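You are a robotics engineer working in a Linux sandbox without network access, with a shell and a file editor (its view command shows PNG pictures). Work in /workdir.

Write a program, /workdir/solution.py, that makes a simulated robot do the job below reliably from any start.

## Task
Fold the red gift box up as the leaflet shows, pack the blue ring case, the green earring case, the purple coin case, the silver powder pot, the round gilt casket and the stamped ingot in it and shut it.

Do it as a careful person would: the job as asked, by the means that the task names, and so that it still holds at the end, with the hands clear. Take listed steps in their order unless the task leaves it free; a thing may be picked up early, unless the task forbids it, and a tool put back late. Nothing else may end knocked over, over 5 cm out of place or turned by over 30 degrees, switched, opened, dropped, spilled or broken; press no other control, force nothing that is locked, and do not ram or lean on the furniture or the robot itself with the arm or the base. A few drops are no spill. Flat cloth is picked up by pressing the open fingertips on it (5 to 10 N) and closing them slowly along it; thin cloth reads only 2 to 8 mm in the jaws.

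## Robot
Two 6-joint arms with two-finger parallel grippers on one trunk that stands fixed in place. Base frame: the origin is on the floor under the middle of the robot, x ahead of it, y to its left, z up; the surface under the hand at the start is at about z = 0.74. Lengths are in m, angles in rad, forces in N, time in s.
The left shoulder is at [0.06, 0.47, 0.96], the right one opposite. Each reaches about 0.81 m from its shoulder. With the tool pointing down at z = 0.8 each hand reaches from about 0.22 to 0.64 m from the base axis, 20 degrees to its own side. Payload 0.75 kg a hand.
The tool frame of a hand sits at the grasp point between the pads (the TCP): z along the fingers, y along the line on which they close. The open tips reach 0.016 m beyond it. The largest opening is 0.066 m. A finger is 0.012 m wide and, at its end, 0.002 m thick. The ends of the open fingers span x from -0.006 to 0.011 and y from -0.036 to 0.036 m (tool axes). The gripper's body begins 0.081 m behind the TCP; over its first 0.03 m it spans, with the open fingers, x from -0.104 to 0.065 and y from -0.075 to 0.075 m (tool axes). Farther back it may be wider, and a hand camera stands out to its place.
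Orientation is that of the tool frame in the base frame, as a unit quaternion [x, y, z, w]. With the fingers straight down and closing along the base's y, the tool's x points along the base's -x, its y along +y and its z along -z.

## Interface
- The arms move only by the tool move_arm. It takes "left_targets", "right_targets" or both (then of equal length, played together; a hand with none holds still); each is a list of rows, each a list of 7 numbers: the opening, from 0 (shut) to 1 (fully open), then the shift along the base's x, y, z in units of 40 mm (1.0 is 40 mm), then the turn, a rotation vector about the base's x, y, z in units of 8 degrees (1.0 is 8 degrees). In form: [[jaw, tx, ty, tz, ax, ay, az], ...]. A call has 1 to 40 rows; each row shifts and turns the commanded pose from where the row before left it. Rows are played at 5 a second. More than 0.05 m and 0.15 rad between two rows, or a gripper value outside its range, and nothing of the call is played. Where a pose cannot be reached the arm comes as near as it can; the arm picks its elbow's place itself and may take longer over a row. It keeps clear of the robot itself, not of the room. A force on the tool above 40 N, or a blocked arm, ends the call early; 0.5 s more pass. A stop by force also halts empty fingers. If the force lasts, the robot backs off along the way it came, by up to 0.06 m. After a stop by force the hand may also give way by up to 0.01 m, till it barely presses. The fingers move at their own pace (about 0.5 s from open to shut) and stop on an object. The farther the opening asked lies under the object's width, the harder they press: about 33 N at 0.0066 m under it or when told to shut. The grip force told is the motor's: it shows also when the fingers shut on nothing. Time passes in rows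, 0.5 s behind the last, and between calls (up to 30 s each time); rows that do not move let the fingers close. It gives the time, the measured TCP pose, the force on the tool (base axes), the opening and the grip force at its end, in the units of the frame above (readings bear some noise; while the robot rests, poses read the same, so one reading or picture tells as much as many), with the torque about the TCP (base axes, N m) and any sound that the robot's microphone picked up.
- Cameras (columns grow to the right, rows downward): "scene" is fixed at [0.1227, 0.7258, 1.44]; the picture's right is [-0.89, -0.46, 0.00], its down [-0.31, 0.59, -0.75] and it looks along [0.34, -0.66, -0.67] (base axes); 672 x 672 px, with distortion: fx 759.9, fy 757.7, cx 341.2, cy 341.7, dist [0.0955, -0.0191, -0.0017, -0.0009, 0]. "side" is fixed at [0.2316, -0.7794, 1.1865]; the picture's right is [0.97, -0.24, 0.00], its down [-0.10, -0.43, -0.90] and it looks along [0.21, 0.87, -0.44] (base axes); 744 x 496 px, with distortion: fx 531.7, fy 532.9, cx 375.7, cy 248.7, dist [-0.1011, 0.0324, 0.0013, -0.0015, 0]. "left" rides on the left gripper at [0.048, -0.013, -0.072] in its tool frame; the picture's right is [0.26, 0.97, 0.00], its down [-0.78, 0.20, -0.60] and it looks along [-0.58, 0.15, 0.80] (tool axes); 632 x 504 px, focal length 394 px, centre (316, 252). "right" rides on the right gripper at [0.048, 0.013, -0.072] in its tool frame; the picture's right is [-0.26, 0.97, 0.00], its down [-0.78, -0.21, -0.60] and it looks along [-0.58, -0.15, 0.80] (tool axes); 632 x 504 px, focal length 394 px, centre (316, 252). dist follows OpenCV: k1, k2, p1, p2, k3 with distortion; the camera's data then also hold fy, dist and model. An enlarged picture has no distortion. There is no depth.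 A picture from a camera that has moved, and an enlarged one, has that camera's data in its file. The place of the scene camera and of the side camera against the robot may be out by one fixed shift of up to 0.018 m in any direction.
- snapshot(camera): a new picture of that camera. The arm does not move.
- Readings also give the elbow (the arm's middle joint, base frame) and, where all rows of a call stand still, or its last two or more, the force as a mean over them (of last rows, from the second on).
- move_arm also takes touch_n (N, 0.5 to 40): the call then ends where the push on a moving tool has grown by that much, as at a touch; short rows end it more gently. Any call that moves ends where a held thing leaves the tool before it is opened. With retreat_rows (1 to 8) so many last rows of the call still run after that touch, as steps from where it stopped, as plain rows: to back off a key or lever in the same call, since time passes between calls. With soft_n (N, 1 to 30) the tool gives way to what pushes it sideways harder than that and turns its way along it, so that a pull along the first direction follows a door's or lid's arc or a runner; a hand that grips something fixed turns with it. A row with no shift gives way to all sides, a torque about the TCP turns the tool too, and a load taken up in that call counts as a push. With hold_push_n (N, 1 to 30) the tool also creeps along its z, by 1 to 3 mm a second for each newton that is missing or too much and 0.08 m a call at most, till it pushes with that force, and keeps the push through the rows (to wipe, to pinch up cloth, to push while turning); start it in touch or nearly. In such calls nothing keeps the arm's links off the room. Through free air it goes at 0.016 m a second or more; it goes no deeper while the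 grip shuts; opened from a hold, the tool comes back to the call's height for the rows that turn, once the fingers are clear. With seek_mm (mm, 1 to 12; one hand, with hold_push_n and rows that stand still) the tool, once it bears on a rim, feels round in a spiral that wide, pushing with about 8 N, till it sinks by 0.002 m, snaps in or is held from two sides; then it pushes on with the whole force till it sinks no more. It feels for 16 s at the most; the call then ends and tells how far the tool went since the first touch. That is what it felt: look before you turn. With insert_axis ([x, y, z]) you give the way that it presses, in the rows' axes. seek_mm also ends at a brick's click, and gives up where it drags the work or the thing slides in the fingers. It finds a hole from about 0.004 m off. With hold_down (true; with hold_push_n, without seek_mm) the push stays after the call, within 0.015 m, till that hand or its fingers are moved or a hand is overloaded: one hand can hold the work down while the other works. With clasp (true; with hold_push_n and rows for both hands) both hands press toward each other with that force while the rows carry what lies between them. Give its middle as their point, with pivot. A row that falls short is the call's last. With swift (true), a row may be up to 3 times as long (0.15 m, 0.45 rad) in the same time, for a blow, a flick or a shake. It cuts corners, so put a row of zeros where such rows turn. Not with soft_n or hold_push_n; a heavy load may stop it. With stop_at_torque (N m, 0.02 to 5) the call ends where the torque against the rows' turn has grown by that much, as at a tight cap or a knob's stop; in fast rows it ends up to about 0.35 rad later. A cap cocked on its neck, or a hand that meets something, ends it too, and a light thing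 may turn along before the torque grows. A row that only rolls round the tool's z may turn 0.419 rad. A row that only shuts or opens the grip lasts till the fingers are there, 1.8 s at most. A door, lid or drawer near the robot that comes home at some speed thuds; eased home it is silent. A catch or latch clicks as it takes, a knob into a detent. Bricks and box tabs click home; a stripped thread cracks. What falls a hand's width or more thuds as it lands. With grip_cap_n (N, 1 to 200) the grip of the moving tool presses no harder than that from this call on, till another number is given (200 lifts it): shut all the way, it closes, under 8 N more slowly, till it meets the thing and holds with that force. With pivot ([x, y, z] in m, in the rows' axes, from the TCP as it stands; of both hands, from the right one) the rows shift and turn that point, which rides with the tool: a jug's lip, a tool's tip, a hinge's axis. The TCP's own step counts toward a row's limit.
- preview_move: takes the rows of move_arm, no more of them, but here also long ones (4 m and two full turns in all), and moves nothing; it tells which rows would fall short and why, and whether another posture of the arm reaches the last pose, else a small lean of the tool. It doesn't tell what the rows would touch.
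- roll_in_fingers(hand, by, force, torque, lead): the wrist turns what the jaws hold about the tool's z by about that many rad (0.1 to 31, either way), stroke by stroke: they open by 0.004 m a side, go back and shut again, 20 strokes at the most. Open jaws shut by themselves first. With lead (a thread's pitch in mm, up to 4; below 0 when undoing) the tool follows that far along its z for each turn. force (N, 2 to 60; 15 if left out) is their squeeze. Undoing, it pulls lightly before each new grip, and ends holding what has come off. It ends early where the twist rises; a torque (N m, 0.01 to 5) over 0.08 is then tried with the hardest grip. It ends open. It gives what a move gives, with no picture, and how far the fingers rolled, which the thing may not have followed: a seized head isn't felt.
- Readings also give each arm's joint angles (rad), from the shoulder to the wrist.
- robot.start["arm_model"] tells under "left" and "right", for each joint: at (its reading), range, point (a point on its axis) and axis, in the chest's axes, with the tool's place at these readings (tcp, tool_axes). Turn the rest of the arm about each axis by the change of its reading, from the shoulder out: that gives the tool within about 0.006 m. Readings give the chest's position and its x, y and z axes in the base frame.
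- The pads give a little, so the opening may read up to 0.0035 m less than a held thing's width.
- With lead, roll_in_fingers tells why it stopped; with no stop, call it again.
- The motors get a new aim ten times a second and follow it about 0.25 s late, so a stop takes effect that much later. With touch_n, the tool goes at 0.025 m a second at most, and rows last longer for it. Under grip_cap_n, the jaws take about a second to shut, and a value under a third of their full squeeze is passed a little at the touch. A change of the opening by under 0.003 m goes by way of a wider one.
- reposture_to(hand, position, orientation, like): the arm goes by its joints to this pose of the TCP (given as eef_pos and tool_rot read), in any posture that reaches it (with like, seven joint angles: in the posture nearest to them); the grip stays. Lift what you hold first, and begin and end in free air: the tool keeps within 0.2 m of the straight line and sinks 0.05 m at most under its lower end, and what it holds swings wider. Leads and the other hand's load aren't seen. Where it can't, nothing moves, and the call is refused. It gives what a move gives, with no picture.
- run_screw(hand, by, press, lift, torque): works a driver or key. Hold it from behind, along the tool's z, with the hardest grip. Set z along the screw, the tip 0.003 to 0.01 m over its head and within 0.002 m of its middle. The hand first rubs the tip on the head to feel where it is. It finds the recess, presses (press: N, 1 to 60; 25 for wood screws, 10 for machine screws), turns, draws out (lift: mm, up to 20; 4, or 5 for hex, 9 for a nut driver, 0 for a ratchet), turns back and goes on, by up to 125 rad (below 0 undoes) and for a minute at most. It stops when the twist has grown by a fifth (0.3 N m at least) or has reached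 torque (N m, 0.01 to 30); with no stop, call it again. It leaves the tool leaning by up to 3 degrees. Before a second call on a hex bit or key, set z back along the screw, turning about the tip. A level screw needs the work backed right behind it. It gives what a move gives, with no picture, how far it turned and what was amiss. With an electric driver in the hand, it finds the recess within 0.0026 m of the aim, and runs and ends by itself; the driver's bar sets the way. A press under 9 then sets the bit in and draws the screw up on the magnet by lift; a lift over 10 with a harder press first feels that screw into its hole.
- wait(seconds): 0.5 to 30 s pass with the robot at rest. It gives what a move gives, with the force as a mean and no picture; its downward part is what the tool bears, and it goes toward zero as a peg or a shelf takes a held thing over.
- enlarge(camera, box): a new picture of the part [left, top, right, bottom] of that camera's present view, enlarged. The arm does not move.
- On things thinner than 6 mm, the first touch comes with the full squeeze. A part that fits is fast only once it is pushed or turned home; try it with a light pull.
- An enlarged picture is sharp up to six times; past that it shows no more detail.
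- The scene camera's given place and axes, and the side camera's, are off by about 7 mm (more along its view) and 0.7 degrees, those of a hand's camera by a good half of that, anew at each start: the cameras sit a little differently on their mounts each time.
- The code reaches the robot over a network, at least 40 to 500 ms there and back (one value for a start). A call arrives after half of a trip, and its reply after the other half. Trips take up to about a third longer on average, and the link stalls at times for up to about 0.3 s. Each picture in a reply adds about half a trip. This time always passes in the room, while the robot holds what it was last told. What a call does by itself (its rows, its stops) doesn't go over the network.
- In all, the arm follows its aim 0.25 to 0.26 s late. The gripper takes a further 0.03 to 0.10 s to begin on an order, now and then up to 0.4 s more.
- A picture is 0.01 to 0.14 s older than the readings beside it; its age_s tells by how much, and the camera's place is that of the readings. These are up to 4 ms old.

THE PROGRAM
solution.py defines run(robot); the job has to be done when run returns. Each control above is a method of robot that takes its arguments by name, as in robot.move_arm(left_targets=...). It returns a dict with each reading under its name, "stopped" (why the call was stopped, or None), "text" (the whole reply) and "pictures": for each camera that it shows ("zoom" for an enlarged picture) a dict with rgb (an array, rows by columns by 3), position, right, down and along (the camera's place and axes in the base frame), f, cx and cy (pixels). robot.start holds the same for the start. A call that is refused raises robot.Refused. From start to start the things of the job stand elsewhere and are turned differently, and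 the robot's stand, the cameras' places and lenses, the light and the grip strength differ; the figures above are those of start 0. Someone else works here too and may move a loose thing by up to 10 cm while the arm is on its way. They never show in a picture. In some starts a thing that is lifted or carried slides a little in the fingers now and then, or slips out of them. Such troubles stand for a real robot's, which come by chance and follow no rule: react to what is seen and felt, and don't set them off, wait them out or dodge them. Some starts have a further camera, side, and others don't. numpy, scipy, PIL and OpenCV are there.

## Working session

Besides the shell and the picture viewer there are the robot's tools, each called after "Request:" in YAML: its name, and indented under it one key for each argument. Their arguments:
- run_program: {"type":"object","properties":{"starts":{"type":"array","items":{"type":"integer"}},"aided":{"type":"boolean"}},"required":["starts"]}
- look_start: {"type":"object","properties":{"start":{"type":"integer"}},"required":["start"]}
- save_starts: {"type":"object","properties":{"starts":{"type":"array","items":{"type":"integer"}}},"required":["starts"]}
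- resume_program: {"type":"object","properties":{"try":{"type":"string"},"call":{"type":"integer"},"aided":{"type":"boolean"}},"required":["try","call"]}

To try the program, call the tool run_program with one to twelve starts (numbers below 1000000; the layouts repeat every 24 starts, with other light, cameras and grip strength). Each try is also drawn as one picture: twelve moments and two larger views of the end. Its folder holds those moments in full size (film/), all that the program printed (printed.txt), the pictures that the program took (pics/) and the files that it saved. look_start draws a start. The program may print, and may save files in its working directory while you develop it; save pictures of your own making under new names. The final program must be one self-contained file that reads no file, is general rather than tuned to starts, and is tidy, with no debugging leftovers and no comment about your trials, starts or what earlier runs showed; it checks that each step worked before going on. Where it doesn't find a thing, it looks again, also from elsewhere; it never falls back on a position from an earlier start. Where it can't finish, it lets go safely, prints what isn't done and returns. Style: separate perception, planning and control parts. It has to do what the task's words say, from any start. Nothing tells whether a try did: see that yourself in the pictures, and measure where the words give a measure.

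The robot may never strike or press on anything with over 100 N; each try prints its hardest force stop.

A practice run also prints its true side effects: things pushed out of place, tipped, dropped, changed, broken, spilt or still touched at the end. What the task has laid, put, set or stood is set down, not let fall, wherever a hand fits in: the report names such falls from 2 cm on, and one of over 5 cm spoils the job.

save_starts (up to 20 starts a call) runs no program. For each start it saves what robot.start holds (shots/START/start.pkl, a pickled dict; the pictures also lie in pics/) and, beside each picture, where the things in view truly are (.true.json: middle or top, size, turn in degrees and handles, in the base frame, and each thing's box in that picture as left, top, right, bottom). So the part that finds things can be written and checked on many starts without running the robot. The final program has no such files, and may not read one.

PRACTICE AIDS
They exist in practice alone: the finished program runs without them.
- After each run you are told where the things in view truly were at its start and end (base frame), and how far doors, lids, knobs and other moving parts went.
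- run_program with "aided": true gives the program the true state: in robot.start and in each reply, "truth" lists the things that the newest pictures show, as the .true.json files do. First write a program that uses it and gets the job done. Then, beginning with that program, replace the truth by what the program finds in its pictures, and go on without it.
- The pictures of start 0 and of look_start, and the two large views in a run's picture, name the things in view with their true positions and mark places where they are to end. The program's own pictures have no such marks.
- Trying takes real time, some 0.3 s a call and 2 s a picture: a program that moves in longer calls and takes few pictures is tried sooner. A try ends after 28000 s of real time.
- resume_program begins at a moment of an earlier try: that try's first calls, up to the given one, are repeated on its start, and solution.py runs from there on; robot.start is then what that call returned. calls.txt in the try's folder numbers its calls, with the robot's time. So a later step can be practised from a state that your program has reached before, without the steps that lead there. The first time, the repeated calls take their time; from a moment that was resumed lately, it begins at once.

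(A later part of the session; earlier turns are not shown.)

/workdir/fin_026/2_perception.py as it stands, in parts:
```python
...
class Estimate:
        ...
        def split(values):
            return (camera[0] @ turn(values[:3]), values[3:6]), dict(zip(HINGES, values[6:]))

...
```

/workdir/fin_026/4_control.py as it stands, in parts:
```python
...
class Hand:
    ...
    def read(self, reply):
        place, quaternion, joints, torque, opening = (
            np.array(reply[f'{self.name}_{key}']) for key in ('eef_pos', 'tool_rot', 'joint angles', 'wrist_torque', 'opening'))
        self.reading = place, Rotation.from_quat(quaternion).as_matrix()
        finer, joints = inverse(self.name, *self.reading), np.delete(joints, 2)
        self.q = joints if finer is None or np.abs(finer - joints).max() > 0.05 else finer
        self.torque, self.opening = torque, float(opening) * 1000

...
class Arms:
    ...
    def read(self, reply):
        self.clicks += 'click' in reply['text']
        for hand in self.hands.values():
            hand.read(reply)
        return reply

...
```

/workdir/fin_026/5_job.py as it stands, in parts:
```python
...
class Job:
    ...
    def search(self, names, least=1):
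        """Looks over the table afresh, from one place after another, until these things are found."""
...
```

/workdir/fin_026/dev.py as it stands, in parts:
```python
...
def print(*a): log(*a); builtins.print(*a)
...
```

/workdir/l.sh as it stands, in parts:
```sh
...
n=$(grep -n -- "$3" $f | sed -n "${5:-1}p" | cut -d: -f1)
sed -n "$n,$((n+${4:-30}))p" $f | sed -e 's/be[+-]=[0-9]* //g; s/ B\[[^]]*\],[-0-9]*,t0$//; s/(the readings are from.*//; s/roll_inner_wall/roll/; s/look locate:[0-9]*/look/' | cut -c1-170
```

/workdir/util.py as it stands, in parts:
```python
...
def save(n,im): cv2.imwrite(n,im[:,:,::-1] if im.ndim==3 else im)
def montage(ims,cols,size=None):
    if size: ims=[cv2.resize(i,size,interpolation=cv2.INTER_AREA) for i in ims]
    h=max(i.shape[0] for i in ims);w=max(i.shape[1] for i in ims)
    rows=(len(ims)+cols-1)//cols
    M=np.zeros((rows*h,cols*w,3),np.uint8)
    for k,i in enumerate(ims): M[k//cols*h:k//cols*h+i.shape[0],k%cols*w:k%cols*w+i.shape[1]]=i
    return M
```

```bash
cd /workdir && cat tmp/ck.py; python3 - <<'E'
import cv2,numpy as np
from util import *
fs=['runs/026_start21/pics/591_right.png','runs/026_start21/pics/593_right.png','runs/026_start21/pics/595_right.png','runs/026_start17/pics/637_right.png','runs/026_start17/pics/639_right.png','runs/026_start17/pics/642_right.png']
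ims=[cv2.imread(f)[:,:,::-1].copy() for f in fs]
save('tmp/m.png',montage([cv2.resize(i,None,fx=.8,fy=.8) for i in ims],3))
E
awk '/^== pack stamped/{p=1} p' runs/025_start6/log.txt | sed -e 's/|.*//' | cut -c1-170 | head -24; awk '/^Grasp|^# ---- Moving|^class Hold|^class Mover|^Transfer/{p=1} p' fin/3_planning.py
```

```text
exec(open('/workdir/tmp/nl.py').read())
import pickle,re,json,os
def pics(run):
    out=[]
    with open(run+'/pics.pkl','rb') as f:
        while True:
            try: out.append(pickle.load(f))
            except EOFError: break
    fs=sorted((f for f in glob.glob(run+'/pics/*.png') if f.endswith(('left.png','right.png')) and not os.path.basename(f).startswith('000')),key=lambda f:int(os.path.basename(f).split('_')[0]))
    assert len(fs)==len(out),(len(fs),len(out))
    for p,f in zip(out,fs): p['f']=f
    return out
def sight(p):
    pic=json.load(open(p['f'][:-4]+'.json')); pic={k:np.array(v) if isinstance(v,list) else v for k,v in pic.items()}; pic['rgb']=cv2.imread(p['f'])[:,:,::-1].copy()
    v=View(pic); v.blind=np.unpackbits(p['blind'])[:v.blind.size].reshape(v.blind.shape).astype(bool)
    return TableView(v,p['cam'])
def true_items(k):
    out={}
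    for f in glob.glob(f'/workdir/shots/{k}/pics/*.true.json'):
        for t in json.load(open(f))['things']:
            if t['name'] in ITEMS: out[t['name']]=t
    return out
# ---- Moving the things

SLOTS = {'blue ring case': (50, 26), 'green earring case': (0, 33), 'purple coin case': (50, -23),
         'silver powder pot': (-50, 26), 'round gilt casket': (-50, -23), 'stamped ingot': (0, -20)}
GRIP_HEIGHT, HOVER = 0.006, 0.052


class Hold(namedtuple('Hold', 'place closing lean span gap')):
    """How the fingers stand round a thing on its floor: they close along this heading, on this span, and lean about it."""

    def pose(self, lift=0.0):
        along = np.r_[heading(self.closing), 0]
        return self.place + UP * (GRIP_HEIGHT + lift), frame(turn(along * np.radians(self.lean)) @ -UP, along)


Transfer = namedtuple('Transfer', 'hand pick put')


def in_box_frame(est, points):
    return (np.asarray(points)[..., :2] - est.box[:2]) @ rot_z(est.box[2])[:2, :2] * 1000


def floor_under(est, at):
    """The height of what a thing lies on: the table, or card that lies flat on it."""
    point = tuple(in_box_frame(est, at) / 1000)
    flat = [outline for outline in panel_outlines(est.angles) if outline[:, 2].max() < 0.008]
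    on_card = any(cv2.pointPolygonTest(outline[:, :2].astype(np.float32), point, False) > 0 for outline in flat)
    return TABLE + on_card * THICK / 1000


def obstacles(est, table, name):
    """Points on the standing card and on the other things."""
    card = place_marks(panel_poses(est.angles), slice(None))[0]
    points = [card[card[:, 2] > 0.012] @ rot_z(est.box[2]).T + est.at(0, 0)]
    for other in table.items.values():
        if other.name != name:
            corners = other.at + footprint(ITEMS[other.name], other.yaw)
            rim = np.linspace(corners, np.roll(corners, 1, 0), 6).reshape(-1, 2)
            points.append(np.c_[rim, np.full(len(rim), TABLE + ITEMS[other.name].height / 1000)])
    return np.vstack(points)


def fouls(hold, points):
    """Whether any of the points lies in or between the fingers, or in the gripper's body."""
    tips, axes = hold.pose()
    x, y, back = ((points - tips) @ axes * [1000, 1000, -1000]).T
    fingers = (back > -2) & (np.abs(x) < 7 + 0.36 * back) & (np.abs(y) < hold.gap / 2 + 2 + 0.42 * back)
    return np.any(fingers | (back > 90) & (x > -112) & (x < 68) & (np.abs(y) < 80))


class Mover:
    """Plans how one thing is picked up and set down, clear of everything else."""

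    def __init__(self, est, table, item, wrists):
        self.est, self.table, self.item, self.wrists = est, table, item, wrists
        self.kind = ITEMS[item.name]
        self.points, self.clutter = obstacles(est, table, item.name), table.clutter()

    def cost(self, hand, hold, wrist):
        """How awkward a hold is for a hand whose wrist comes from this angle; infinite if it cannot be had."""
        poses = [hold.pose(lift) for lift in (0, 0.065)]
        if not reaches(self.est, hand, poses, 0.005) or fouls(hold, self.points):
            return np.inf
        roll = self.est.joints(hand, *poses[0])[5]
        body = poses[0][0] + (np.linspace(BODY, BODY[[2, 3, 6, 7, 0, 1, 4, 5]], 5).reshape(-1, 3) - TIP) @ poses[0][1].T
        if abs(roll) > 2.9 or body[:, 2].min() < TABLE + 0.015:
            return np.inf
        crowding = self.clutter[self.table.cells(body)].mean()
        tightness = (WIDE - hold.gap) / 4 + (hold.span - self.kind.width) / 2 + 12 * (not reaches(self.est, hand, poses[:1]))
        return 2 * abs(roll) + 2 * abs(roll - wrist) + 150 * crowding + tightness

    def picks(self, hand, lean, longest):
        kind, place = self.kind, np.r_[self.item.at, floor_under(self.est, self.item.at)]
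        spans = {angle: kind.length if angle % 180 == 0 else kind.width for angle in range(0, 360, 15 if kind.round else 90)}
        holds = [Hold(place, np.degrees(self.item.yaw) + angle, lean, span, gap)
                 for angle, span in spans.items() if span <= longest for gap in (WIDE, span + 12)]
        return [(self.cost(hand, hold, self.wrists[hand]), hold) for hold in holds]

    def plan(self, targets, closings, most_lean, longest):
        """The cheapest transfer to the first of the targets that can be had, or None."""
        picks = {(hand, lean): min(self.picks(hand, lean, longest), key=lambda option: option[0])
                 for hand in SIDE for lean in range(-most_lean, most_lean + 1, 4)}
        for target in targets:
            options = []
            for (hand, lean), (cost, pick) in picks.items():
                for closing in closings if np.isfinite(cost) else ():
                    put = Hold(target, closing, lean, pick.span, pick.span + 8)
                    options.append((cost + abs(lean) + self.cost(hand, put, 0), Transfer(hand, pick, put)))
            cost, transfer = min(options, key=lambda option: option[0], default=(np.inf, None))
            if np.isfinite(cost):
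                return transfer
        return None

    def into_box(self):
        closing = np.degrees(self.est.box[2])
        return self.plan([self.est.at(*SLOTS[self.item.name], THICK)], (closing, closing + 180), 16, self.kind.width)

    def aside(self, margin):
        """To the nearest bare spot that is within easy reach and this far from the work (a map of distances)."""
        grid, size = self.table.GRID, radius(self.kind)
        free = (margin > size + 0.03) & (self.table.room() > size + 0.02)
        for other in self.table.items.values():
            free &= np.linalg.norm(grid[..., :2] - other.at, axis=-1) > 0.08
        hand = 'left' if self.item.at[1] > self.est.box[1] else 'right'
        span = np.linalg.norm((grid - shoulder(hand))[..., :2], axis=-1)
        free &= (span > 0.28) & (span < 0.55) & ((grid[..., 1] - self.est.box[1]) * SIDE[hand] > 0)
        spots = grid[::2, ::2][free[::2, ::2]]
        spots = spots[np.argsort(np.linalg.norm(spots[:, :2] - self.item.at, axis=1))[:40]]
        return self.plan(spots, range(0, 360, 30), 52, self.kind.length)


def work_margin(table, route):
    """For each cell of the table's grid: its distance from what card and fingers sweep along this route."""
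    outlines = [outline[:, :2] for outline in panel_outlines({})]
    fingers = np.array(rectangle(-35, 35, -225, -160)) / 1000
    swept = [outline @ rot_z(pose[2])[:2, :2].T + pose[:2] for a, b in zip(route, route[1:])
             for pose in np.linspace(a, b, 8) for outline in outlines]
    swept += [fingers + pose[:2] for pose in route[1:]]
    mask = filled(table.votes.shape, [((outline - table.GRID[0, 0, :2]) / table.CELL)[:, ::-1] for outline in swept])
    return cv2.distanceTransform((mask == 0).astype(np.uint8), cv2.DIST_L2, 5) * table.CELL
```

View /workdir/tmp/m.png

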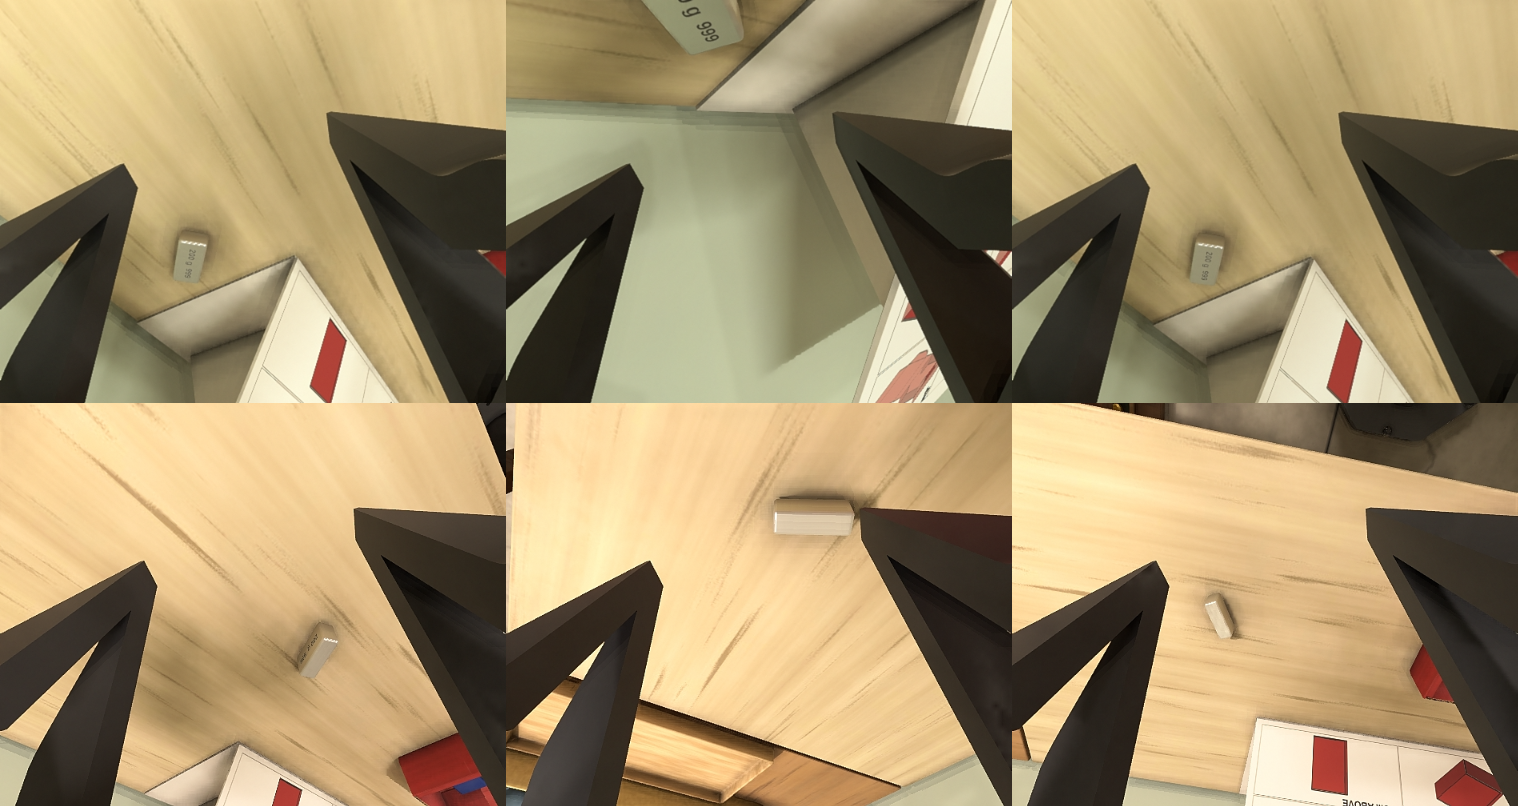

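```bash
cd /workdir && grep -n -B6 -A14 "#672 shift_thing" runs/025_start6/log.txt | sed -e 's/|.*//' | cut -c1-180; ls runs/025_start6; cat runs/025_start6/printed.txt | head; grep -h "shift_thing:208[13]" runs/026_*/log.txt | awk '{print $2,$(NF>8?11:NF)}' | head -0; python3 - <<'E'
import glob,re
# openings at grasp/lift/after
for f in sorted(glob.glob('/workdir/runs/02[56]_*/log.txt')):
    L=open(f).read().split('== shift_thing ')[1:]
    for s in L:
        s=s.split('   arrived')[0]; nm=' '.join(s.split()[:2])
        o=[float(x) for x in re.findall(r'shift_thing:\d+ .*? o([\d.]+)',s)]
        if len(o)>=3 and (max(o[:-1])-min(o[:-1])>0.9): print(f[14:25],nm,o)
E
```

```text
555-#665 shift_thing:2006 r at[-37 -411 5] e[-2.0 -0.7 -1.5] F[2 1 8] o38.7 
556-#666 shift_thing:2013 r at[-36 -412 64] e[1.3 -1.2 -0.1] F[-1 -0 -7] o48.1 
557-   arrived True [0.373 -0.413 0.748]
558-== shift_thing purple coin case right [0.377 -0.411 0.740] c90 l0 g66.0 -> [0.340 -0.340 0.740] c120 true[0.373 -0.413 0.748] yaw90.0 t=1382
559-#670 shift_thing:2001 r at[-40 -412 5] e[-1.2 -0.4 -1.2] F[2 1 7] o39.1 
560-#671   TEXT stopped in row 4 (right hand): the held thing left the tool; the commanded pose is now the measured one
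561:#672 shift_thing:2003 r at[-33 -411 69] e[5.2 -0.2 4.8] F[1 -0 -7] o0.0 
562-#673 shift_thing:2013 r at[-29 -411 135] e[5.3 0.2 5.9] F[-1 0 -6] o48.1 
563-   arrived False [0.375 -0.408 0.748]
564-== find_again ('purple coin case', array([ 0.38, -0.41])) t=1393
565-#675 find_again:2088 r at[-152 -483 101] e[4.1 1.1 5.4] F[7 -2 -1] o66.1 
566-== shift_thing purple coin case right [0.379 -0.405 0.740] c180 l0 g66.0 -> [0.350 -0.330 0.740] c120 true[0.375 -0.408 0.748] yaw90.0 t=1404
567-#680 shift_thing:2001 r at[-38 -404 4] e[-1.4 0.8 -1.6] F[-3 -1 4] o38.7 
568-#681 shift_thing:2003 r at[-33 -405 63] e[3.0 0.4 -0.7] F[-0 -1 -7] o38.7 
569-#683 shift_thing:2006 r at[-68 -331 5] e[-2.5 -0.8 -1.4] F[2 1 5] o38.7 
570-#684 shift_thing:2013 r at[-66 -331 65] e[1.4 -0.0 0.6] F[-1 0 -6] o47.7 
571-   arrived True [0.343 -0.333 0.748]
572-Stopped: the purple coin case cannot be brought into the box. Not done: pack the purple coin case; pack the silver powder pot; pack the round gilt casket; pack the stamped ingo
573-== withdraw  t=1418
574-#685 withdraw:2189 l at[-92 362 260] e[1.6 -1.2 2.4] F[0 0 -6] o66.1 
575-#687 withdraw:2189 r at[-65 -331 119] e[1.5 0.1 0.9] F[0 -2 -6] o59.8 
calls.txt
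film
film.png
log.txt
looks.pkl
ov_004_left.jpg
ov_005_right.jpg
ov_007_left.jpg
ov_008_right.jpg
ov_010_left.jpg
ov_011_right.jpg
ov_013_left.jpg
ov_014_right.jpg
ov_052_left.jpg
ov_059_left.jpg
ov_060_right.jpg
ov_067_left.jpg
ov_068_right.jpg
ov_071_left.jpg
ov_078_left.jpg
ov_085_left.jpg
ov_092_left.jpg
ov_095_left.jpg
ov_101_left.jpg
ov_104_left.jpg
ov_111_left.jpg
ov_114_left.jpg
ov_120_left.jpg
ov_123_left.jpg
ov_132_left.jpg
ov_139_left.jpg
ov_146_left.jpg
ov_153_left.jpg
ov_156_left.jpg
ov_162_left.jpg
ov_165_left.jpg
ov_172_left.jpg
ov_178_left.jpg
ov_185_left.jpg
ov_187_left.jpg
ov_194_left.jpg
ov_198_left.jpg
ov_204_left.jpg
ov_210_right.jpg
ov_217_right.jpg
ov_219_right.jpg
ov_226_right.jpg
ov_240_right.jpg
ov_249_right.jpg
ov_252_left.jpg
ov_257_right.jpg
ov_286_right.jpg
ov_334_right.jpg
ov_336_left.jpg
ov_341_right.jpg
ov_381_right.jpg
ov_383_left.jpg
ov_388_right.jpg
ov_418_right.jpg
ov_420_left.jpg
ov_425_right.jpg
ov_455_right.jpg
ov_457_left.jpg
ov_462_right.jpg
ov_492_right.jpg
ov_498_left.jpg
ov_504_left.jpg
ov_507_left.jpg
ov_514_left.jpg
ov_521_left.jpg
ov_528_left.jpg
ov_531_left.jpg
ov_537_left.jpg
ov_540_left.jpg
ov_549_left.jpg
ov_556_left.jpg
ov_563_left.jpg
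ov_570_left.jpg
ov_573_left.jpg
ov_579_left.jpg
ov_582_left.jpg
ov_591_left.jpg
ov_598_left.jpg
ov_605_left.jpg
ov_608_left.jpg
ov_614_left.jpg
ov_617_left.jpg
ov_620_right.jpg
ov_631_left.jpg
ov_641_left.jpg
pics
pics.pkl
printed.txt
solution.py
FRONT FAILED the tabs of the inner wall do not take
Stopped: the purple coin case cannot be brought into the box. Not done: pack the purple coin case; pack the silver powder pot; pack the round gilt casket; pack the stamped ingot; shut the lid
025_start13 purple coin [66.3, 39.0, 39.0, 39.0, 47.9]
025_start6/ purple coin [39.1, 0.0, 48.1]
026_start0/ green earring [66.0, 31.0, 31.0, 31.0, 31.0, 40.0]
026_start17 stamped ingot [23.7, 23.7, 0.0, 32.1]
026_start2/ round gilt [66.0, 35.1, 35.1, 35.1, 35.1, 44.8]
```

```bash
cd /workdir && sed -n 1,188p fin/4_control.py; grep -n "def locate" -A26 fin/4_control.py; sed -n 280,307p fin/1_models.py
```

```text
# ======================================================================================================================
# Control
# ======================================================================================================================

Step = namedtuple('Step', 'gap place axes')
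NO_PUSH = np.zeros(3)
SETTING = 17  # rows for which a crease is held, to set


class Hand:
    """Turns fingertip poses into steps for one arm, allowing for sag, joint friction and the push that is asked for.

    The methods that give steps go on from where the steps before them have left the goal.
    """
    LOWEST = np.maximum(JOINT_LOW + 0.01, [-np.inf, -np.inf, ELBOW_KINK + 0.1, -np.inf, -np.inf, -np.inf])

    def __init__(self, name, est, reply):
        self.name, self.est = name, est
        self.read(reply)
        self.goal, self.command, self.gap = self.q, self.reading, WIDE
        self.sense = np.zeros(6)  # the way in which each joint last moved
        self.bias = np.zeros(6)  # the learnt miss of each joint
        self.strain = np.zeros(6)  # how far the work is felt to push each joint back
        self.load = np.zeros(6)  # the wrench that is asked for, about the base's origin
        self.slack = False  # a stop has taken its push away
        self.in_step = True  # no stop has reset the robot's own command since
        self.home_bias = self.bias  # the bias when it last came home in step

    def read(self, reply):
        place, quaternion, joints, torque, opening = (
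            np.array(reply[f'{self.name}_{key}']) for key in ('eef_pos', 'tool_rot', 'joint angles', 'wrist_torque', 'opening'))
        self.reading = place, Rotation.from_quat(quaternion).as_matrix()
        finer, joints = inverse(self.name, *self.reading), np.delete(joints, 2)
        self.q = joints if finer is None or np.abs(finer - joints).max() > 0.05 else finer
        self.torque, self.opening = torque, float(opening) * 1000

    def pose(self):
        return self.est.tips(self.name, self.q)

    def aimed(self):
        return self.est.tips(self.name, self.goal)

    def miss(self):
        return np.linalg.norm(self.pose()[0] - self.aimed()[0])

    def posture(self, tips, axes):
        q = self.est.joints(self.name, tips, axes)
        if q is None:
            raise Failed(f'the {self.name} hand cannot reach {np.round(tips, 3)}')
        return q

    def play(self, postures, gap=None, push=None, at=None):
        """Steps through these postures. By the last one the hand is to push so (N), at the fingertips or at a point."""
        gaps = np.broadcast_to(self.gap if gap is None else gap, len(postures))
        last = self.load
        if push is not None:
            last = np.r_[push, np.cross(self.est.tips(self.name, postures[-1])[0] if at is None else at, push)]
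        steps = []
        for q, opening, load in zip(postures, gaps, np.linspace(self.load, last, len(postures) + 1)[1:]):
            self.sense = np.clip(self.sense + (q - self.goal) / 0.0005, -1, 1)
            self.goal = q
            wrench = np.r_[load[:3], load[3:] - np.cross(self.est.tool(self.name, q)[0], load[:3])]
            give = DEADBAND * self.sense - sag(self.name, q) + jacobian(self.name, q).T @ wrench / STIFFNESS
            told = np.clip(q + give + self.strain - self.bias, self.LOWEST, JOINT_HIGH - 0.006)
            steps.append(Step(float(opening), *forward(self.name, told)))
        self.gap, self.load = steps[-1].gap, last
        return steps

    def stay(self, rows, **how):
        return self.play([self.goal] * rows, **how)

    def path(self, poses, **how):
        return self.play([self.posture(*pose) for pose in poses], **how)

    def line(self, tips, axes=None, speed=0.1, rows=None, **how):
        start, turned = self.aimed()
        swing = np.zeros(3) if axes is None else rotvec(axes @ turned.T)
        rows = rows or int(max(np.linalg.norm(tips - start) / (0.2 * speed), np.linalg.norm(swing) / 0.12)) + 1
        return self.path([(start + (tips - start) * u, turn(swing * u) @ turned) for u in np.arange(1, rows + 1) / rows], **how)

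    def shift(self, offset, **how):
        return self.line(self.aimed()[0] + offset, **how)

    def glide(self, tips, axes, **how):
        """A straight way for the fingertips on which the tool turns as the joints would turn it."""
        (start, _), last = self.aimed(), self.posture(tips, axes)
        swing = np.abs(last - self.goal)
        rows = int(max(np.linalg.norm(tips - start) / 0.032, (swing[0] + swing[3] + swing[5]) / 0.2, swing.max() / 0.11)) + 1
        postures = []
        for place, q in zip(np.linspace(start, tips, rows + 1)[1:], np.linspace(self.goal, last, rows + 1)[1:]):
            straight = self.est.joints(self.name, place, self.est.tips(self.name, q)[1])
            postures.append(q if straight is None else straight)
        return self.play(postures, **how)

    def travel(self, tips, axes, gap=None):
        """Steps to a pose by way of a height at which the fingers clear the card."""
        def raised(place, turned):
            height = TABLE + max(0.075, card_height(self.est) + 0.035)
            if place[2] >= height:
                return place, turned
            return pulled_in(self.est, self.name, np.r_[place[:2], height], turned)

        return self.line(*raised(*self.aimed())) + self.glide(*raised(tips, axes), gap=gap) + self.line(tips, axes)

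    def feel(self, before, most):
        """Works out from the lag how hard the work pushes back (most N at the most), for the next steps to allow for."""
        lag, moved = self.goal - self.q + DEADBAND * self.sense + self.strain, self.q - before
        ran = np.abs(moved) > 0.002
        self.strain = np.where(ran, lag - DEADBAND * np.sign(moved), np.clip(self.strain, lag - DEADBAND, lag + DEADBAND))
        self.sense = np.where(ran, np.sign(moved), (lag - self.strain) / DEADBAND)
        force = np.linalg.solve(jacobian(self.name, self.q)[:3, :3].T, (STIFFNESS * self.strain)[:3])
        self.strain = np.r_[self.strain[:3] * most / max(most, np.linalg.norm(force)), np.clip(self.strain[3:], -0.05, 0.05)]
        self.goal = self.q

    def relax(self):
        """Goes on from where the arm is, with no allowance for a push back."""
        self.goal, self.strain = self.q, np.zeros(6)


class Arms:
    """Plays steps on the robot and takes its pictures."""

    def __init__(self, robot, est):
        self.robot, self.est = robot, est
        self.hands = {name: Hand(name, est, robot.start) for name in SIDE}
        self.left, self.right = self.hands.values()
        self.clicks = 0

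    def read(self, reply):
        self.clicks += 'click' in reply['text']
        for hand in self.hands.values():
            hand.read(reply)
        return reply

    @staticmethod
    def rows(steps):
        """The rows of move_arm for each hand, and for each row the number of the step that it leads to."""
        rows, owners, reached = {hand: [] for hand in steps}, [], {hand: hand.command for hand in steps}
        for k in range(max(map(len, steps.values()))):
            now = {hand: own[min(k, len(own) - 1)] for hand, own in steps.items()}
            moves = {hand: (step.place - reached[hand][0], rotvec(step.axes @ reached[hand][1].T)) for hand, step in now.items()}
            parts = int(max(max(np.linalg.norm(s) / 0.049, np.linalg.norm(t) / 0.148) for s, t in moves.values())) + 1
            owners += [k] * parts
            for hand, (shift, swing) in moves.items():
                row = np.r_[np.clip(now[hand].gap / WIDE, 0, 1), shift / parts / 0.04, swing / parts / np.radians(8)]
                rows[hand] += [row.tolist()] * parts
                reached[hand] = now[hand][1:]
        return rows, owners

    def move(self, steps, learn=False, **options):
        """Plays each hand's steps, together, and tells whether they ran to their end.

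        With learn, the end is in free air, so that what an arm then misses is its own error.
        """
        moving = list(steps)
        while True:
            steps = {**{hand: hand.stay(1) for hand in self.hands.values() if hand.slack}, **steps}
            rows, owners = self.rows(steps)
            count = len(owners) if len(owners) <= 40 else owners.index(owners[40])
            reply = self.read(self.robot.move_arm(**{f'{hand.name}_targets': own[:count] for hand, own in rows.items()}, **options))
            if reply['stopped']:
                for hand in self.hands.values():
                    hand.command, hand.slack, hand.in_step = hand.reading, hand not in moving, False
                row = re.search(r'row (\d+)', reply['text'])
                if 'held thing' not in reply['stopped'] or not row:
                    for hand in moving:
                        hand.relax()
                        hand.load = np.zeros(6)
                    return False
                going_on = owners[min(int(row.group(1)), count) - 1]
            else:
                for hand, own in steps.items():
                    hand.command, hand.slack = own[min(owners[count - 1], len(own) - 1)][1:], False
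                if count == len(owners):
                    break
                going_on = owners[count]
            steps = {hand: own[min(going_on, len(own) - 1):] for hand, own in steps.items()}
        for hand in moving if learn else ():
            hand.bias = hand.bias + 0.7 * np.clip(hand.q - hand.goal, -0.03, 0.03)
        return True

    def go(self, steps, **options):
        """A move through free air, which nothing may stop."""
        if not self.move(steps, learn=True, **options):
            raise Failed('an arm has met something on its way')

251:def locate(arms, hand, options=None, point=(0, 20, 0), here=True):
252-    """Looks at the box from where the hand is, and then from other places until a picture bears the estimate out."""
253-    est = arms.est
254-    if here and recognise(est, hand, arms.picture(hand), options):
255-        return
256-    last = est.box
257-    for place in BOX_VIEWS:
258-        arms.go({hand: hand.travel(*box_view(est, hand.name, est.at(*point), *place), gap=WIDE)})
259-        view = arms.picture(hand)
260-        if recognise(est, hand, view, options):
261-            return
262-        shots = [(view, est.camera(hand.name, hand.q))]
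263-        est.disturb(0.004, 2, find_box(shots, est.angles, last, 0.13, last[2] + np.radians(np.arange(-42, 43, 3))))
264-        if est.see_box(hand.name, hand.q, view, options):
265-            return
266-        est.disturb(0, 0, last)
267-    raise Failed('the box cannot be made out')
268-
269-
270-def any_angle(hinge):
271-    return [{hinge: angle} for angle in range(0, 127, 7)]
272-
273-
274-def hold_down(arms, hand, at, tilt, force, height=0.0, lean=NO_PUSH):
275-    """Presses the card down with the shut fingertips, and leaves them pressing."""
276-    grip, tilt = choose_hold(arms.est, hand.name, at, tilt, height)
277-    arms.go({hand: hand.travel(*grip.pose(0, 0, tilt, 8), gap=0)}, grip_cap_n=30)
    """The angle to which a crease springs back after it was bent this far."""
    return 0.6 * max(0.0, bend - 13)


# ---- The things to pack. A tint is (log red/green, log blue/green), less that of the table's wood.

Kind = namedtuple('Kind', 'length width height round tint')
ITEMS = {
    'blue ring case': Kind(38, 38, 20, False, (-0.33, 0.85)),
    'green earring case': Kind(46, 32, 18, False, (-0.80, -0.10)),
    'purple coin case': Kind(40, 40, 16, False, (0.40, 1.00)),
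    'silver powder pot': Kind(40, 40, 20, True, (-0.08, 0.15)),
    'round gilt casket': Kind(37, 37, 20, True, (0.11, -0.69)),
    'stamped ingot': Kind(50, 24, 16, False, (-0.08, 0.15)),
}
RIM = 0.0148  # the height of the rim of their tops


def footprint(kind, yaw, margin=0.0):
    """The corners (m) of a thing's outline about its middle, grown by a margin in mm."""
    if kind.round:
        return heading(np.arange(0, 360, 15)).T * (kind.length / 2 + margin) / 1000
    half = np.array([kind.length, kind.width]) / 2 + margin
    return np.array([[1, 1], [-1, 1], [-1, -1], [1, -1]]) * half / 1000 @ rot_z(yaw)[:2, :2].T


def radius(kind):
    return np.linalg.norm(footprint(kind, 0)[0])
```

```bash
cd /workdir && for d in runs/026_*; do echo "$(basename $d): bend $(grep -c '== bend_top' $d/log.txt) roll $(grep -c '== roll_inner' $d/log.txt) sq $(grep -c '== squeeze' $d/log.txt) prise $(grep -c '== prise' $d/log.txt) wrap $(grep -c '== wrap' $d/log.txt) slide $(grep -c '== slide' $d/log.txt) carry $(grep -c '== carry' $d/log.txt) lookfail $(grep -c 'look.*FAIL' $d/log.txt) again $(grep -c '== find_again' $d/log.txt) shift $(grep -c '== shift_thing' $d/log.txt) | $(grep BLOCKED $d/log.txt | awk '{print $1,$2}' | tr '\n' ' ')"; done; grep -h "TEXT" runs/026_*/log.txt | sed -e 's/#[0-9]* *//; s/[0-9][0-9.]*/N/g' | sort | uniq -c | sort -rn | head
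```

```text
026_start0: bend 1 roll 1 sq 1 prise 17 wrap 10 slide 4 carry 9 lookfail 10 again 0 shift 9 | #88 wrap:1740 
026_start11: bend 1 roll 1 sq 1 prise 14 wrap 7 slide 2 carry 9 lookfail 6 again 0 shift 11 | 
026_start14: bend 1 roll 1 sq 1 prise 14 wrap 8 slide 2 carry 11 lookfail 9 again 1 shift 11 | #655 tuck_flap:2009 
026_start15: bend 1 roll 1 sq 1 prise 18 wrap 7 slide 2 carry 10 lookfail 4 again 0 shift 9 | 
026_start16: bend 1 roll 1 sq 1 prise 15 wrap 6 slide 2 carry 9 lookfail 3 again 0 shift 8 | 
026_start17: bend 1 roll 1 sq 1 prise 16 wrap 9 slide 3 carry 9 lookfail 2 again 2 shift 8 | #82 wrap:1740 #485 wrap:1740 
026_start19: bend 1 roll 1 sq 1 prise 17 wrap 8 slide 5 carry 6 lookfail 30 again 0 shift 8 | #98 wrap:1740 #123 wrap:1740 
026_start2: bend 1 roll 1 sq 1 prise 16 wrap 8 slide 4 carry 9 lookfail 6 again 0 shift 9 | #386 wrap:1740 #655 tuck_flap:2009 #714 tuck_flap:2009 
026_start20: bend 1 roll 1 sq 1 prise 14 wrap 7 slide 1 carry 8 lookfail 7 again 0 shift 8 | 
026_start21: bend 1 roll 1 sq 1 prise 15 wrap 7 slide 2 carry 8 lookfail 5 again 12 shift 8 | 
026_start5: bend 1 roll 1 sq 1 prise 16 wrap 7 slide 2 carry 9 lookfail 1 again 0 shift 9 | 
026_start8: bend 1 roll 1 sq 1 prise 15 wrap 7 slide 3 carry 9 lookfail 1 again 1 shift 9 | 
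     39 TEXT stopped in row N (right hand): the held thing left the tool; the commanded pose is now the measured one
     17 TEXT stopped in row N (left hand): the held thing left the tool; the commanded pose is now the measured one
     12 TEXT heard: click, click
      6 TEXT stopped in row N (left hand): the force on the tool passed its limit at N N (the readings are from after the
      3 TEXT stopped in row N (right hand): the force on the tool passed its limit at N N (the readings are from after the
```

```bash
cd /workdir && python3 - <<'E'
import glob,re
for f in sorted(glob.glob('/workdir/runs/026_*/log.txt')):
    ctx='';out=[];seen=set()
    for l in open(f):
        if l.startswith('=='):
            w=l.split()
            if w[1]=='crease': cr=w[2].strip("(',")
            ctx=w[1]+(':'+cr if w[1] in('prise','wrap') else '')
        if ' look ' in l and 'FAIL' in l:
            n=l.split()[0]
            if n not in seen: seen.add(n); m=re.search(r'FAIL (\S+) (\S+) (\d+/\d+)?',l); out.append([n,ctx,m.group(1),m.group(2),m.group(3) or '',''])
        elif ' look ' in l and out and out[-1][0]==l.split()[0]: out[-1][-1]='->ok'
    print(f[18:25],'; '.join(' '.join(o) for o in out if not o[-1]))
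E
```

```text
start0/ #137 wrap:side- 10/106 m19,3 0/40 
start11 #713 lid_is_shut 143/229 m10,2 35/88 
start14 #727 lid_is_shut 134/203 m31,18 23/79 ; #729 lid_is_shut 220/313 m19,5 32/97 
start15 
start16 
start17 
start19 #673 lid_is_shut 178/326 m17,13 60/145 ; #675 lid_is_shut 187/267 m18,10 20/70 ; #736 lid_is_shut 18/200 m23,31 5/39 ; #738 lid_is_shut 30/242 m11,21 0/62 ; #740 lid_is_shut 18/229 m10,35 1/123 ; #742 lid_is_shut 22/209 m37,14 0/92 ; #748 withdraw 1/204 m29,17  ; #750 withdraw 21/158 m42,3  ; #752 withdraw 13/185 m25,9  ; #754 withdraw 7/165 m22,23  
start2/ #786 lid_is_shut 166/229 m20,14 14/49 
start20 #94 wrap:side- 14/86 m22,2 0/34 ; #500 shift_thing 71/77 m32,1  
start21 
start5/ 
start8/ 
```

```bash
cd /workdir && sed -n 226,250p fin/4_control.py; grep -n "def borne_out" -A16 fin/2_perception.py; grep -n "def disturb" -A16 fin/2_perception.py; F='s/s[+-]=[0-9]* //g; s/fe[+-]=[0-9]* //g; s/be[+-]=[0-9]* //g; s/front=[0-9]* //g; s/inner=[0-9]* //g; s/top=[0-9]* //g; s/ 0.741\]/]/; s/tuck_flap:/T/; s/push_lid_over:/P/'; awk '/^== shut_lid/{n++} n>=3' runs/026_start19/log.txt | grep -v "T1996\|zoom\|P198" | sed -e "$F" | cut -c1-140 | sed -n '7,48p'
```

```text
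            elif hand in away or not hand.in_step:
                self.repose(hand, home_pose(hand.name))

    def picture(self, hand):
        est, other = self.est, self.left if hand is self.right else self.right
        view = View(self.robot.snapshot(camera=hand.name)['pictures'][hand.name])
        est.see_fingers(hand.name, view, hand.opening)
        if hand.name in est.fingers_seen:
            view.mask_robot(est.mount(hand.name), hand.opening, est.camera(hand.name, hand.q), arm_balls(other.name, other.q))
        return view

    def sight(self, hand):
        return TableView(self.picture(hand), self.est.camera(hand.name, hand.q))


# ---- Keeping track of the box

def recognise(est, hand, view, options=None):
    """Fits the box to a picture, searching ever more widely."""
    if est.see_box(hand.name, hand.q, view, options):
        return True
    est.disturb(0.008, 3)
    return est.see_box(hand.name, hand.q, view, options)


440:def borne_out(view, camera, angles, watched):
441-    """Whether the picture shows the box so, and the watched panels in particular."""
442-    hits, sought = support(view, camera, angles)
443-    lacking, spare = mismatch(view, camera, angles)
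444-    if hits < max(20, 0.55 * sought + 6) or lacking > 0.3 or spare > 0.14:
445-        return False
446-    hits, sought = support(view, camera, angles, watched or NAMES)
447-    return hits >= max(8, 0.55 * sought)
448-
449-
450-# ---- The table and the things on it
451-
452-Sighting = namedtuple('Sighting', 'name at yaw quality')
453-
454-
455-class TableView:
456-    """A picture's colours as tints against the wood of the table."""
345:    def disturb(self, shift, yaw, to=None):
346-        """Allows for the box having moved by about so much, from where it was or from a new guess."""
347-        if to is not None:
348-            self.x[self.BOX] = to
349-        self.cov[self.FOLDS, self.FOLDS] += np.diag(np.where(np.abs(self.x[self.FOLDS]) > 3, 0.5, 0.15) * yaw) ** 2
350-        self.cov[self.BOX, self.BOX] += np.diag([shift, shift, np.radians(yaw)]) ** 2
351-        self.doubt = np.hypot(self.doubt, [shift, np.radians(yaw)])
352-
353-    def _predict(self, measure, noise, x):
354-        values = measure(x)
355-        slopes = np.stack([(measure(x + step) - values) * 1e6 for step in np.eye(len(x)) * 1e-6], 1)
356-        return values, slopes, slopes @ self.cov @ slopes.T + np.diag(noise) ** 2
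357-
358-    def _correct(self, measure, noise, prior, posterior):
359-        """Takes in what a fit has learnt about the measured values: the step from its prior to its posterior."""
360-        gained = np.linalg.inv(posterior[1]) - np.linalg.inv(prior[1])
361-        pull, x = np.linalg.solve(posterior[1], posterior[0] - prior[0]), self.x
#686 P1984 l at[2 39 157] e[2.3 -0.6 1.4] F[-11 7 1] o65.9 | lid=56 flap=36 w+=97 B[0.415 -0.029],-7,t0
#687 P1984 l at[1 19 152] e[1.2 0.9 0.4] F[-10 8 2] o65.9 | lid=60 flap=36 w+=97 B[0.415 -0.029],-7,t0
#688 P1984 l at[4 11 148] e[4.0 5.1 11.4] F[-15 17 12] o65.3 | lid=61 flap=36 w+=97 B[0.417 -0.030],-7,t0
#689 P1984 l at[11 7 148] e[10.9 3.7 17.6] F[-18 21 21] o64.3 | lid=61 flap=36 w+=97 B[0.423 -0.034],-9,t0
#690 P1985 l at[13 8 144] e[13.0 3.6 19.9] F[-1 9 28] o52.8 | lid=60 flap=36 w+=98 B[0.425 -0.035],-10,t0
#691 P1985 l at[12 8 138] e[11.7 1.7 20.4] F[1 5 27] o41.8 | lid=60 flap=36 w+=97 B[0.425 -0.035],-10,t0
#692 P1985 l at[12 9 133] e[12.0 1.9 21.9] F[4 1 27] o31.7 | lid=59 flap=36 w+=97 B[0.425 -0.035],-10,t0
#693 P1985 l at[12 11 124] e[11.9 2.6 20.3] F[1 3 26] o21.6 | lid=59 flap=36 w+=97 B[0.425 -0.035],-10,t0
#694 P1985 l at[10 11 112] e[10.4 1.7 15.1] F[1 3 24] o11.5 | lid=60 flap=36 w+=96 B[0.425 -0.035],-10,t0
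#695 P1985 l at[-4 14 74] e[-3.7 3.9 -16.1] F[5 -2 9] o4.0 | back=85 lid=73 flap=36 B[0.425 -0.035],-10,t0
#696 P1985 l at[-3 14 76] e[-3.2 3.1 -11.0] F[5 -3 -6] o0.0 | back=84 lid=71 flap=37 B[0.425 -0.035],-10,t0
#697 P1985 l at[1 9 89] e[1.5 -1.6 2.3] F[-0 1 -6] o0.0 | back=83 lid=65 flap=37 B[0.425 -0.035],-10,t0
#698 P1985 l at[1 10 90] e[1.3 -0.3 2.8] F[13 -8 -5] o0.0 | back=82 lid=64 flap=37 B[0.425 -0.035],-10,t0
#699 P1985 l at[0 10 90] e[0.4 -0.6 3.2] F[1 -0 3] o0.0 | back=82 lid=64 flap=37 B[0.425 -0.035],-10,t0
   ok True
== tuck_flap  t=1476
#701 T1994 r at[1 -115 92] e[0.9 0.8 -3.3] F[6 5 -5] o0.0 | back=82 w-=91 lid=64 flap=37 w+=96 B[0.425 -0.035],-10,t0
#703 T1996 r at[-1 -50 89] e[-1.2 -1.3 -4.4] F[4 4 1] o64.0 | back=83 w-=91 lid=66 flap=37 B[0.425 -0.035],-10,t0
#704 T1996 r at[-1 -50 88] e[-0.7 1.1 -0.3] F[-1 -0 2] o64.0 | back=83 w-=91 lid=67 flap=37 B[0.425 -0.035],-10,t0
#705 T1996 r at[-0 -51 87] e[-0.1 0.1 -1.5] F[6 8 -2] o64.0 | back=83 w-=91 lid=67 flap=37 B[0.425 -0.035],-10,t0
#706 T1996 r at[-1 -54 87] e[-0.8 -2.1 -2.0] F[9 9 -4] o64.0 | back=84 w-=91 lid=68 flap=37 B[0.425 -0.035],-10,t0
#707 T1996 r at[2 -52 90] e[2.1 -0.4 1.4] F[0 1 -6] o63.9 | back=83 w-=91 lid=67 flap=37 B[0.425 -0.035],-10,t0
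#711 T2000 l at[0 72 41] e[0.3 0.1 0.9] F[-10 5 3] o0.0 | back=83 lid=64 flap=37 B[0.425 -0.035],-10,t0
#711 T2000 r at[1 -51 109] e[0.5 2.7 4.9] F[-7 -9 0] o64.0 | back=83 lid=64 flap=37 B[0.425 -0.035],-10,t0
#712 T2003 l at[1 72 41] e[0.7 0.4 0.7] F[-8 6 3] o0.0 | back=83 lid=66 flap=40 B[0.425 -0.034],-10,t0
#712 T2003 r at[1 -51 107] e[1.3 -2.6 4.4] F[8 10 1] o53.4 | back=83 lid=66 flap=40 B[0.425 -0.034],-10,t0
#713 T2003 l at[6 77 39] e[5.6 5.6 -1.5] F[1 2 3] o0.0 | back=83 lid=66 flap=44 B[0.429 -0.029],-10,t0
#713 T2003 r at[4 -45 106] e[4.5 -2.3 4.8] F[8 6 5] o51.7 | back=83 lid=66 flap=44 B[0.429 -0.029],-10,t0
#714 T2003 l at[4 78 38] e[4.2 5.8 -1.9] F[12 -0 -9] o0.0 | back=83 lid=66 flap=51 B[0.429 -0.029],-10,t0
#714 T2003 r at[4 -44 102] e[4.5 -1.1 6.1] F[5 1 8] o50.5 | back=83 lid=66 flap=51 B[0.429 -0.029],-10,t0
#715 T2003 l at[2 77 37] e[2.5 5.5 -2.5] F[4 3 -8] o0.0 | back=84 lid=68 flap=55 B[0.429 -0.029],-10,t0
#715 T2003 r at[4 -46 95] e[4.2 -2.9 3.9] F[4 -1 8] o50.3 | back=84 lid=68 flap=55 B[0.429 -0.029],-10,t0
#716 T2003 l at[3 77 38] e[2.6 5.4 -2.4] F[11 5 -8] o0.0 | back=84 lid=70 flap=60 B[0.429 -0.029],-10,t0
#716 T2003 r at[5 -47 90] e[4.6 -3.5 2.9] F[3 -4 9] o49.1 | back=84 lid=70 flap=60 B[0.429 -0.029],-10,t0
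#717 T2003 l at[4 78 38] e[4.1 5.8 -2.5] F[5 8 -10] o0.0 | back=84 lid=71 flap=67 B[0.431 -0.029],-10,t0
#717 T2003 r at[6 -47 84] e[6.2 -3.2 1.7] F[4 -3 8] o48.2 | back=84 lid=71 flap=67 B[0.431 -0.029],-10,t0
#718 T2003 l at[7 77 41] e[6.6 5.4 1.2] F[-4 12 -9] o0.0 | back=84 lid=72 flap=73 B[0.431 -0.029],-10,t0
#718 T2003 r at[6 -46 80] e[6.4 -3.5 2.2] F[5 -2 5] o46.6 | back=84 lid=72 flap=73 B[0.431 -0.029],-10,t0
#719 T2003 l at[7 77 41] e[6.6 5.6 1.5] F[12 6 -9] o0.0 | back=85 lid=74 flap=75 B[0.431 -0.029],-10,t0
#719 T2003 r at[6 -47 75] e[6.4 -4.8 -1.2] F[2 -10 11] o46.4 | back=85 lid=74 flap=75 B[0.431 -0.029],-10,t0
#720 T2003 l at[7 78 41] e[6.8 6.1 1.4] F[-4 16 2] o0.0 | back=84 lid=72 flap=78 B[0.431 -0.029],-10,t0
#720 T2003 r at[6 -45 79] e[6.5 -2.5 2.8] F[-2 -14 4] o45.9 | back=84 lid=72 flap=78 B[0.431 -0.029],-10,t0
```

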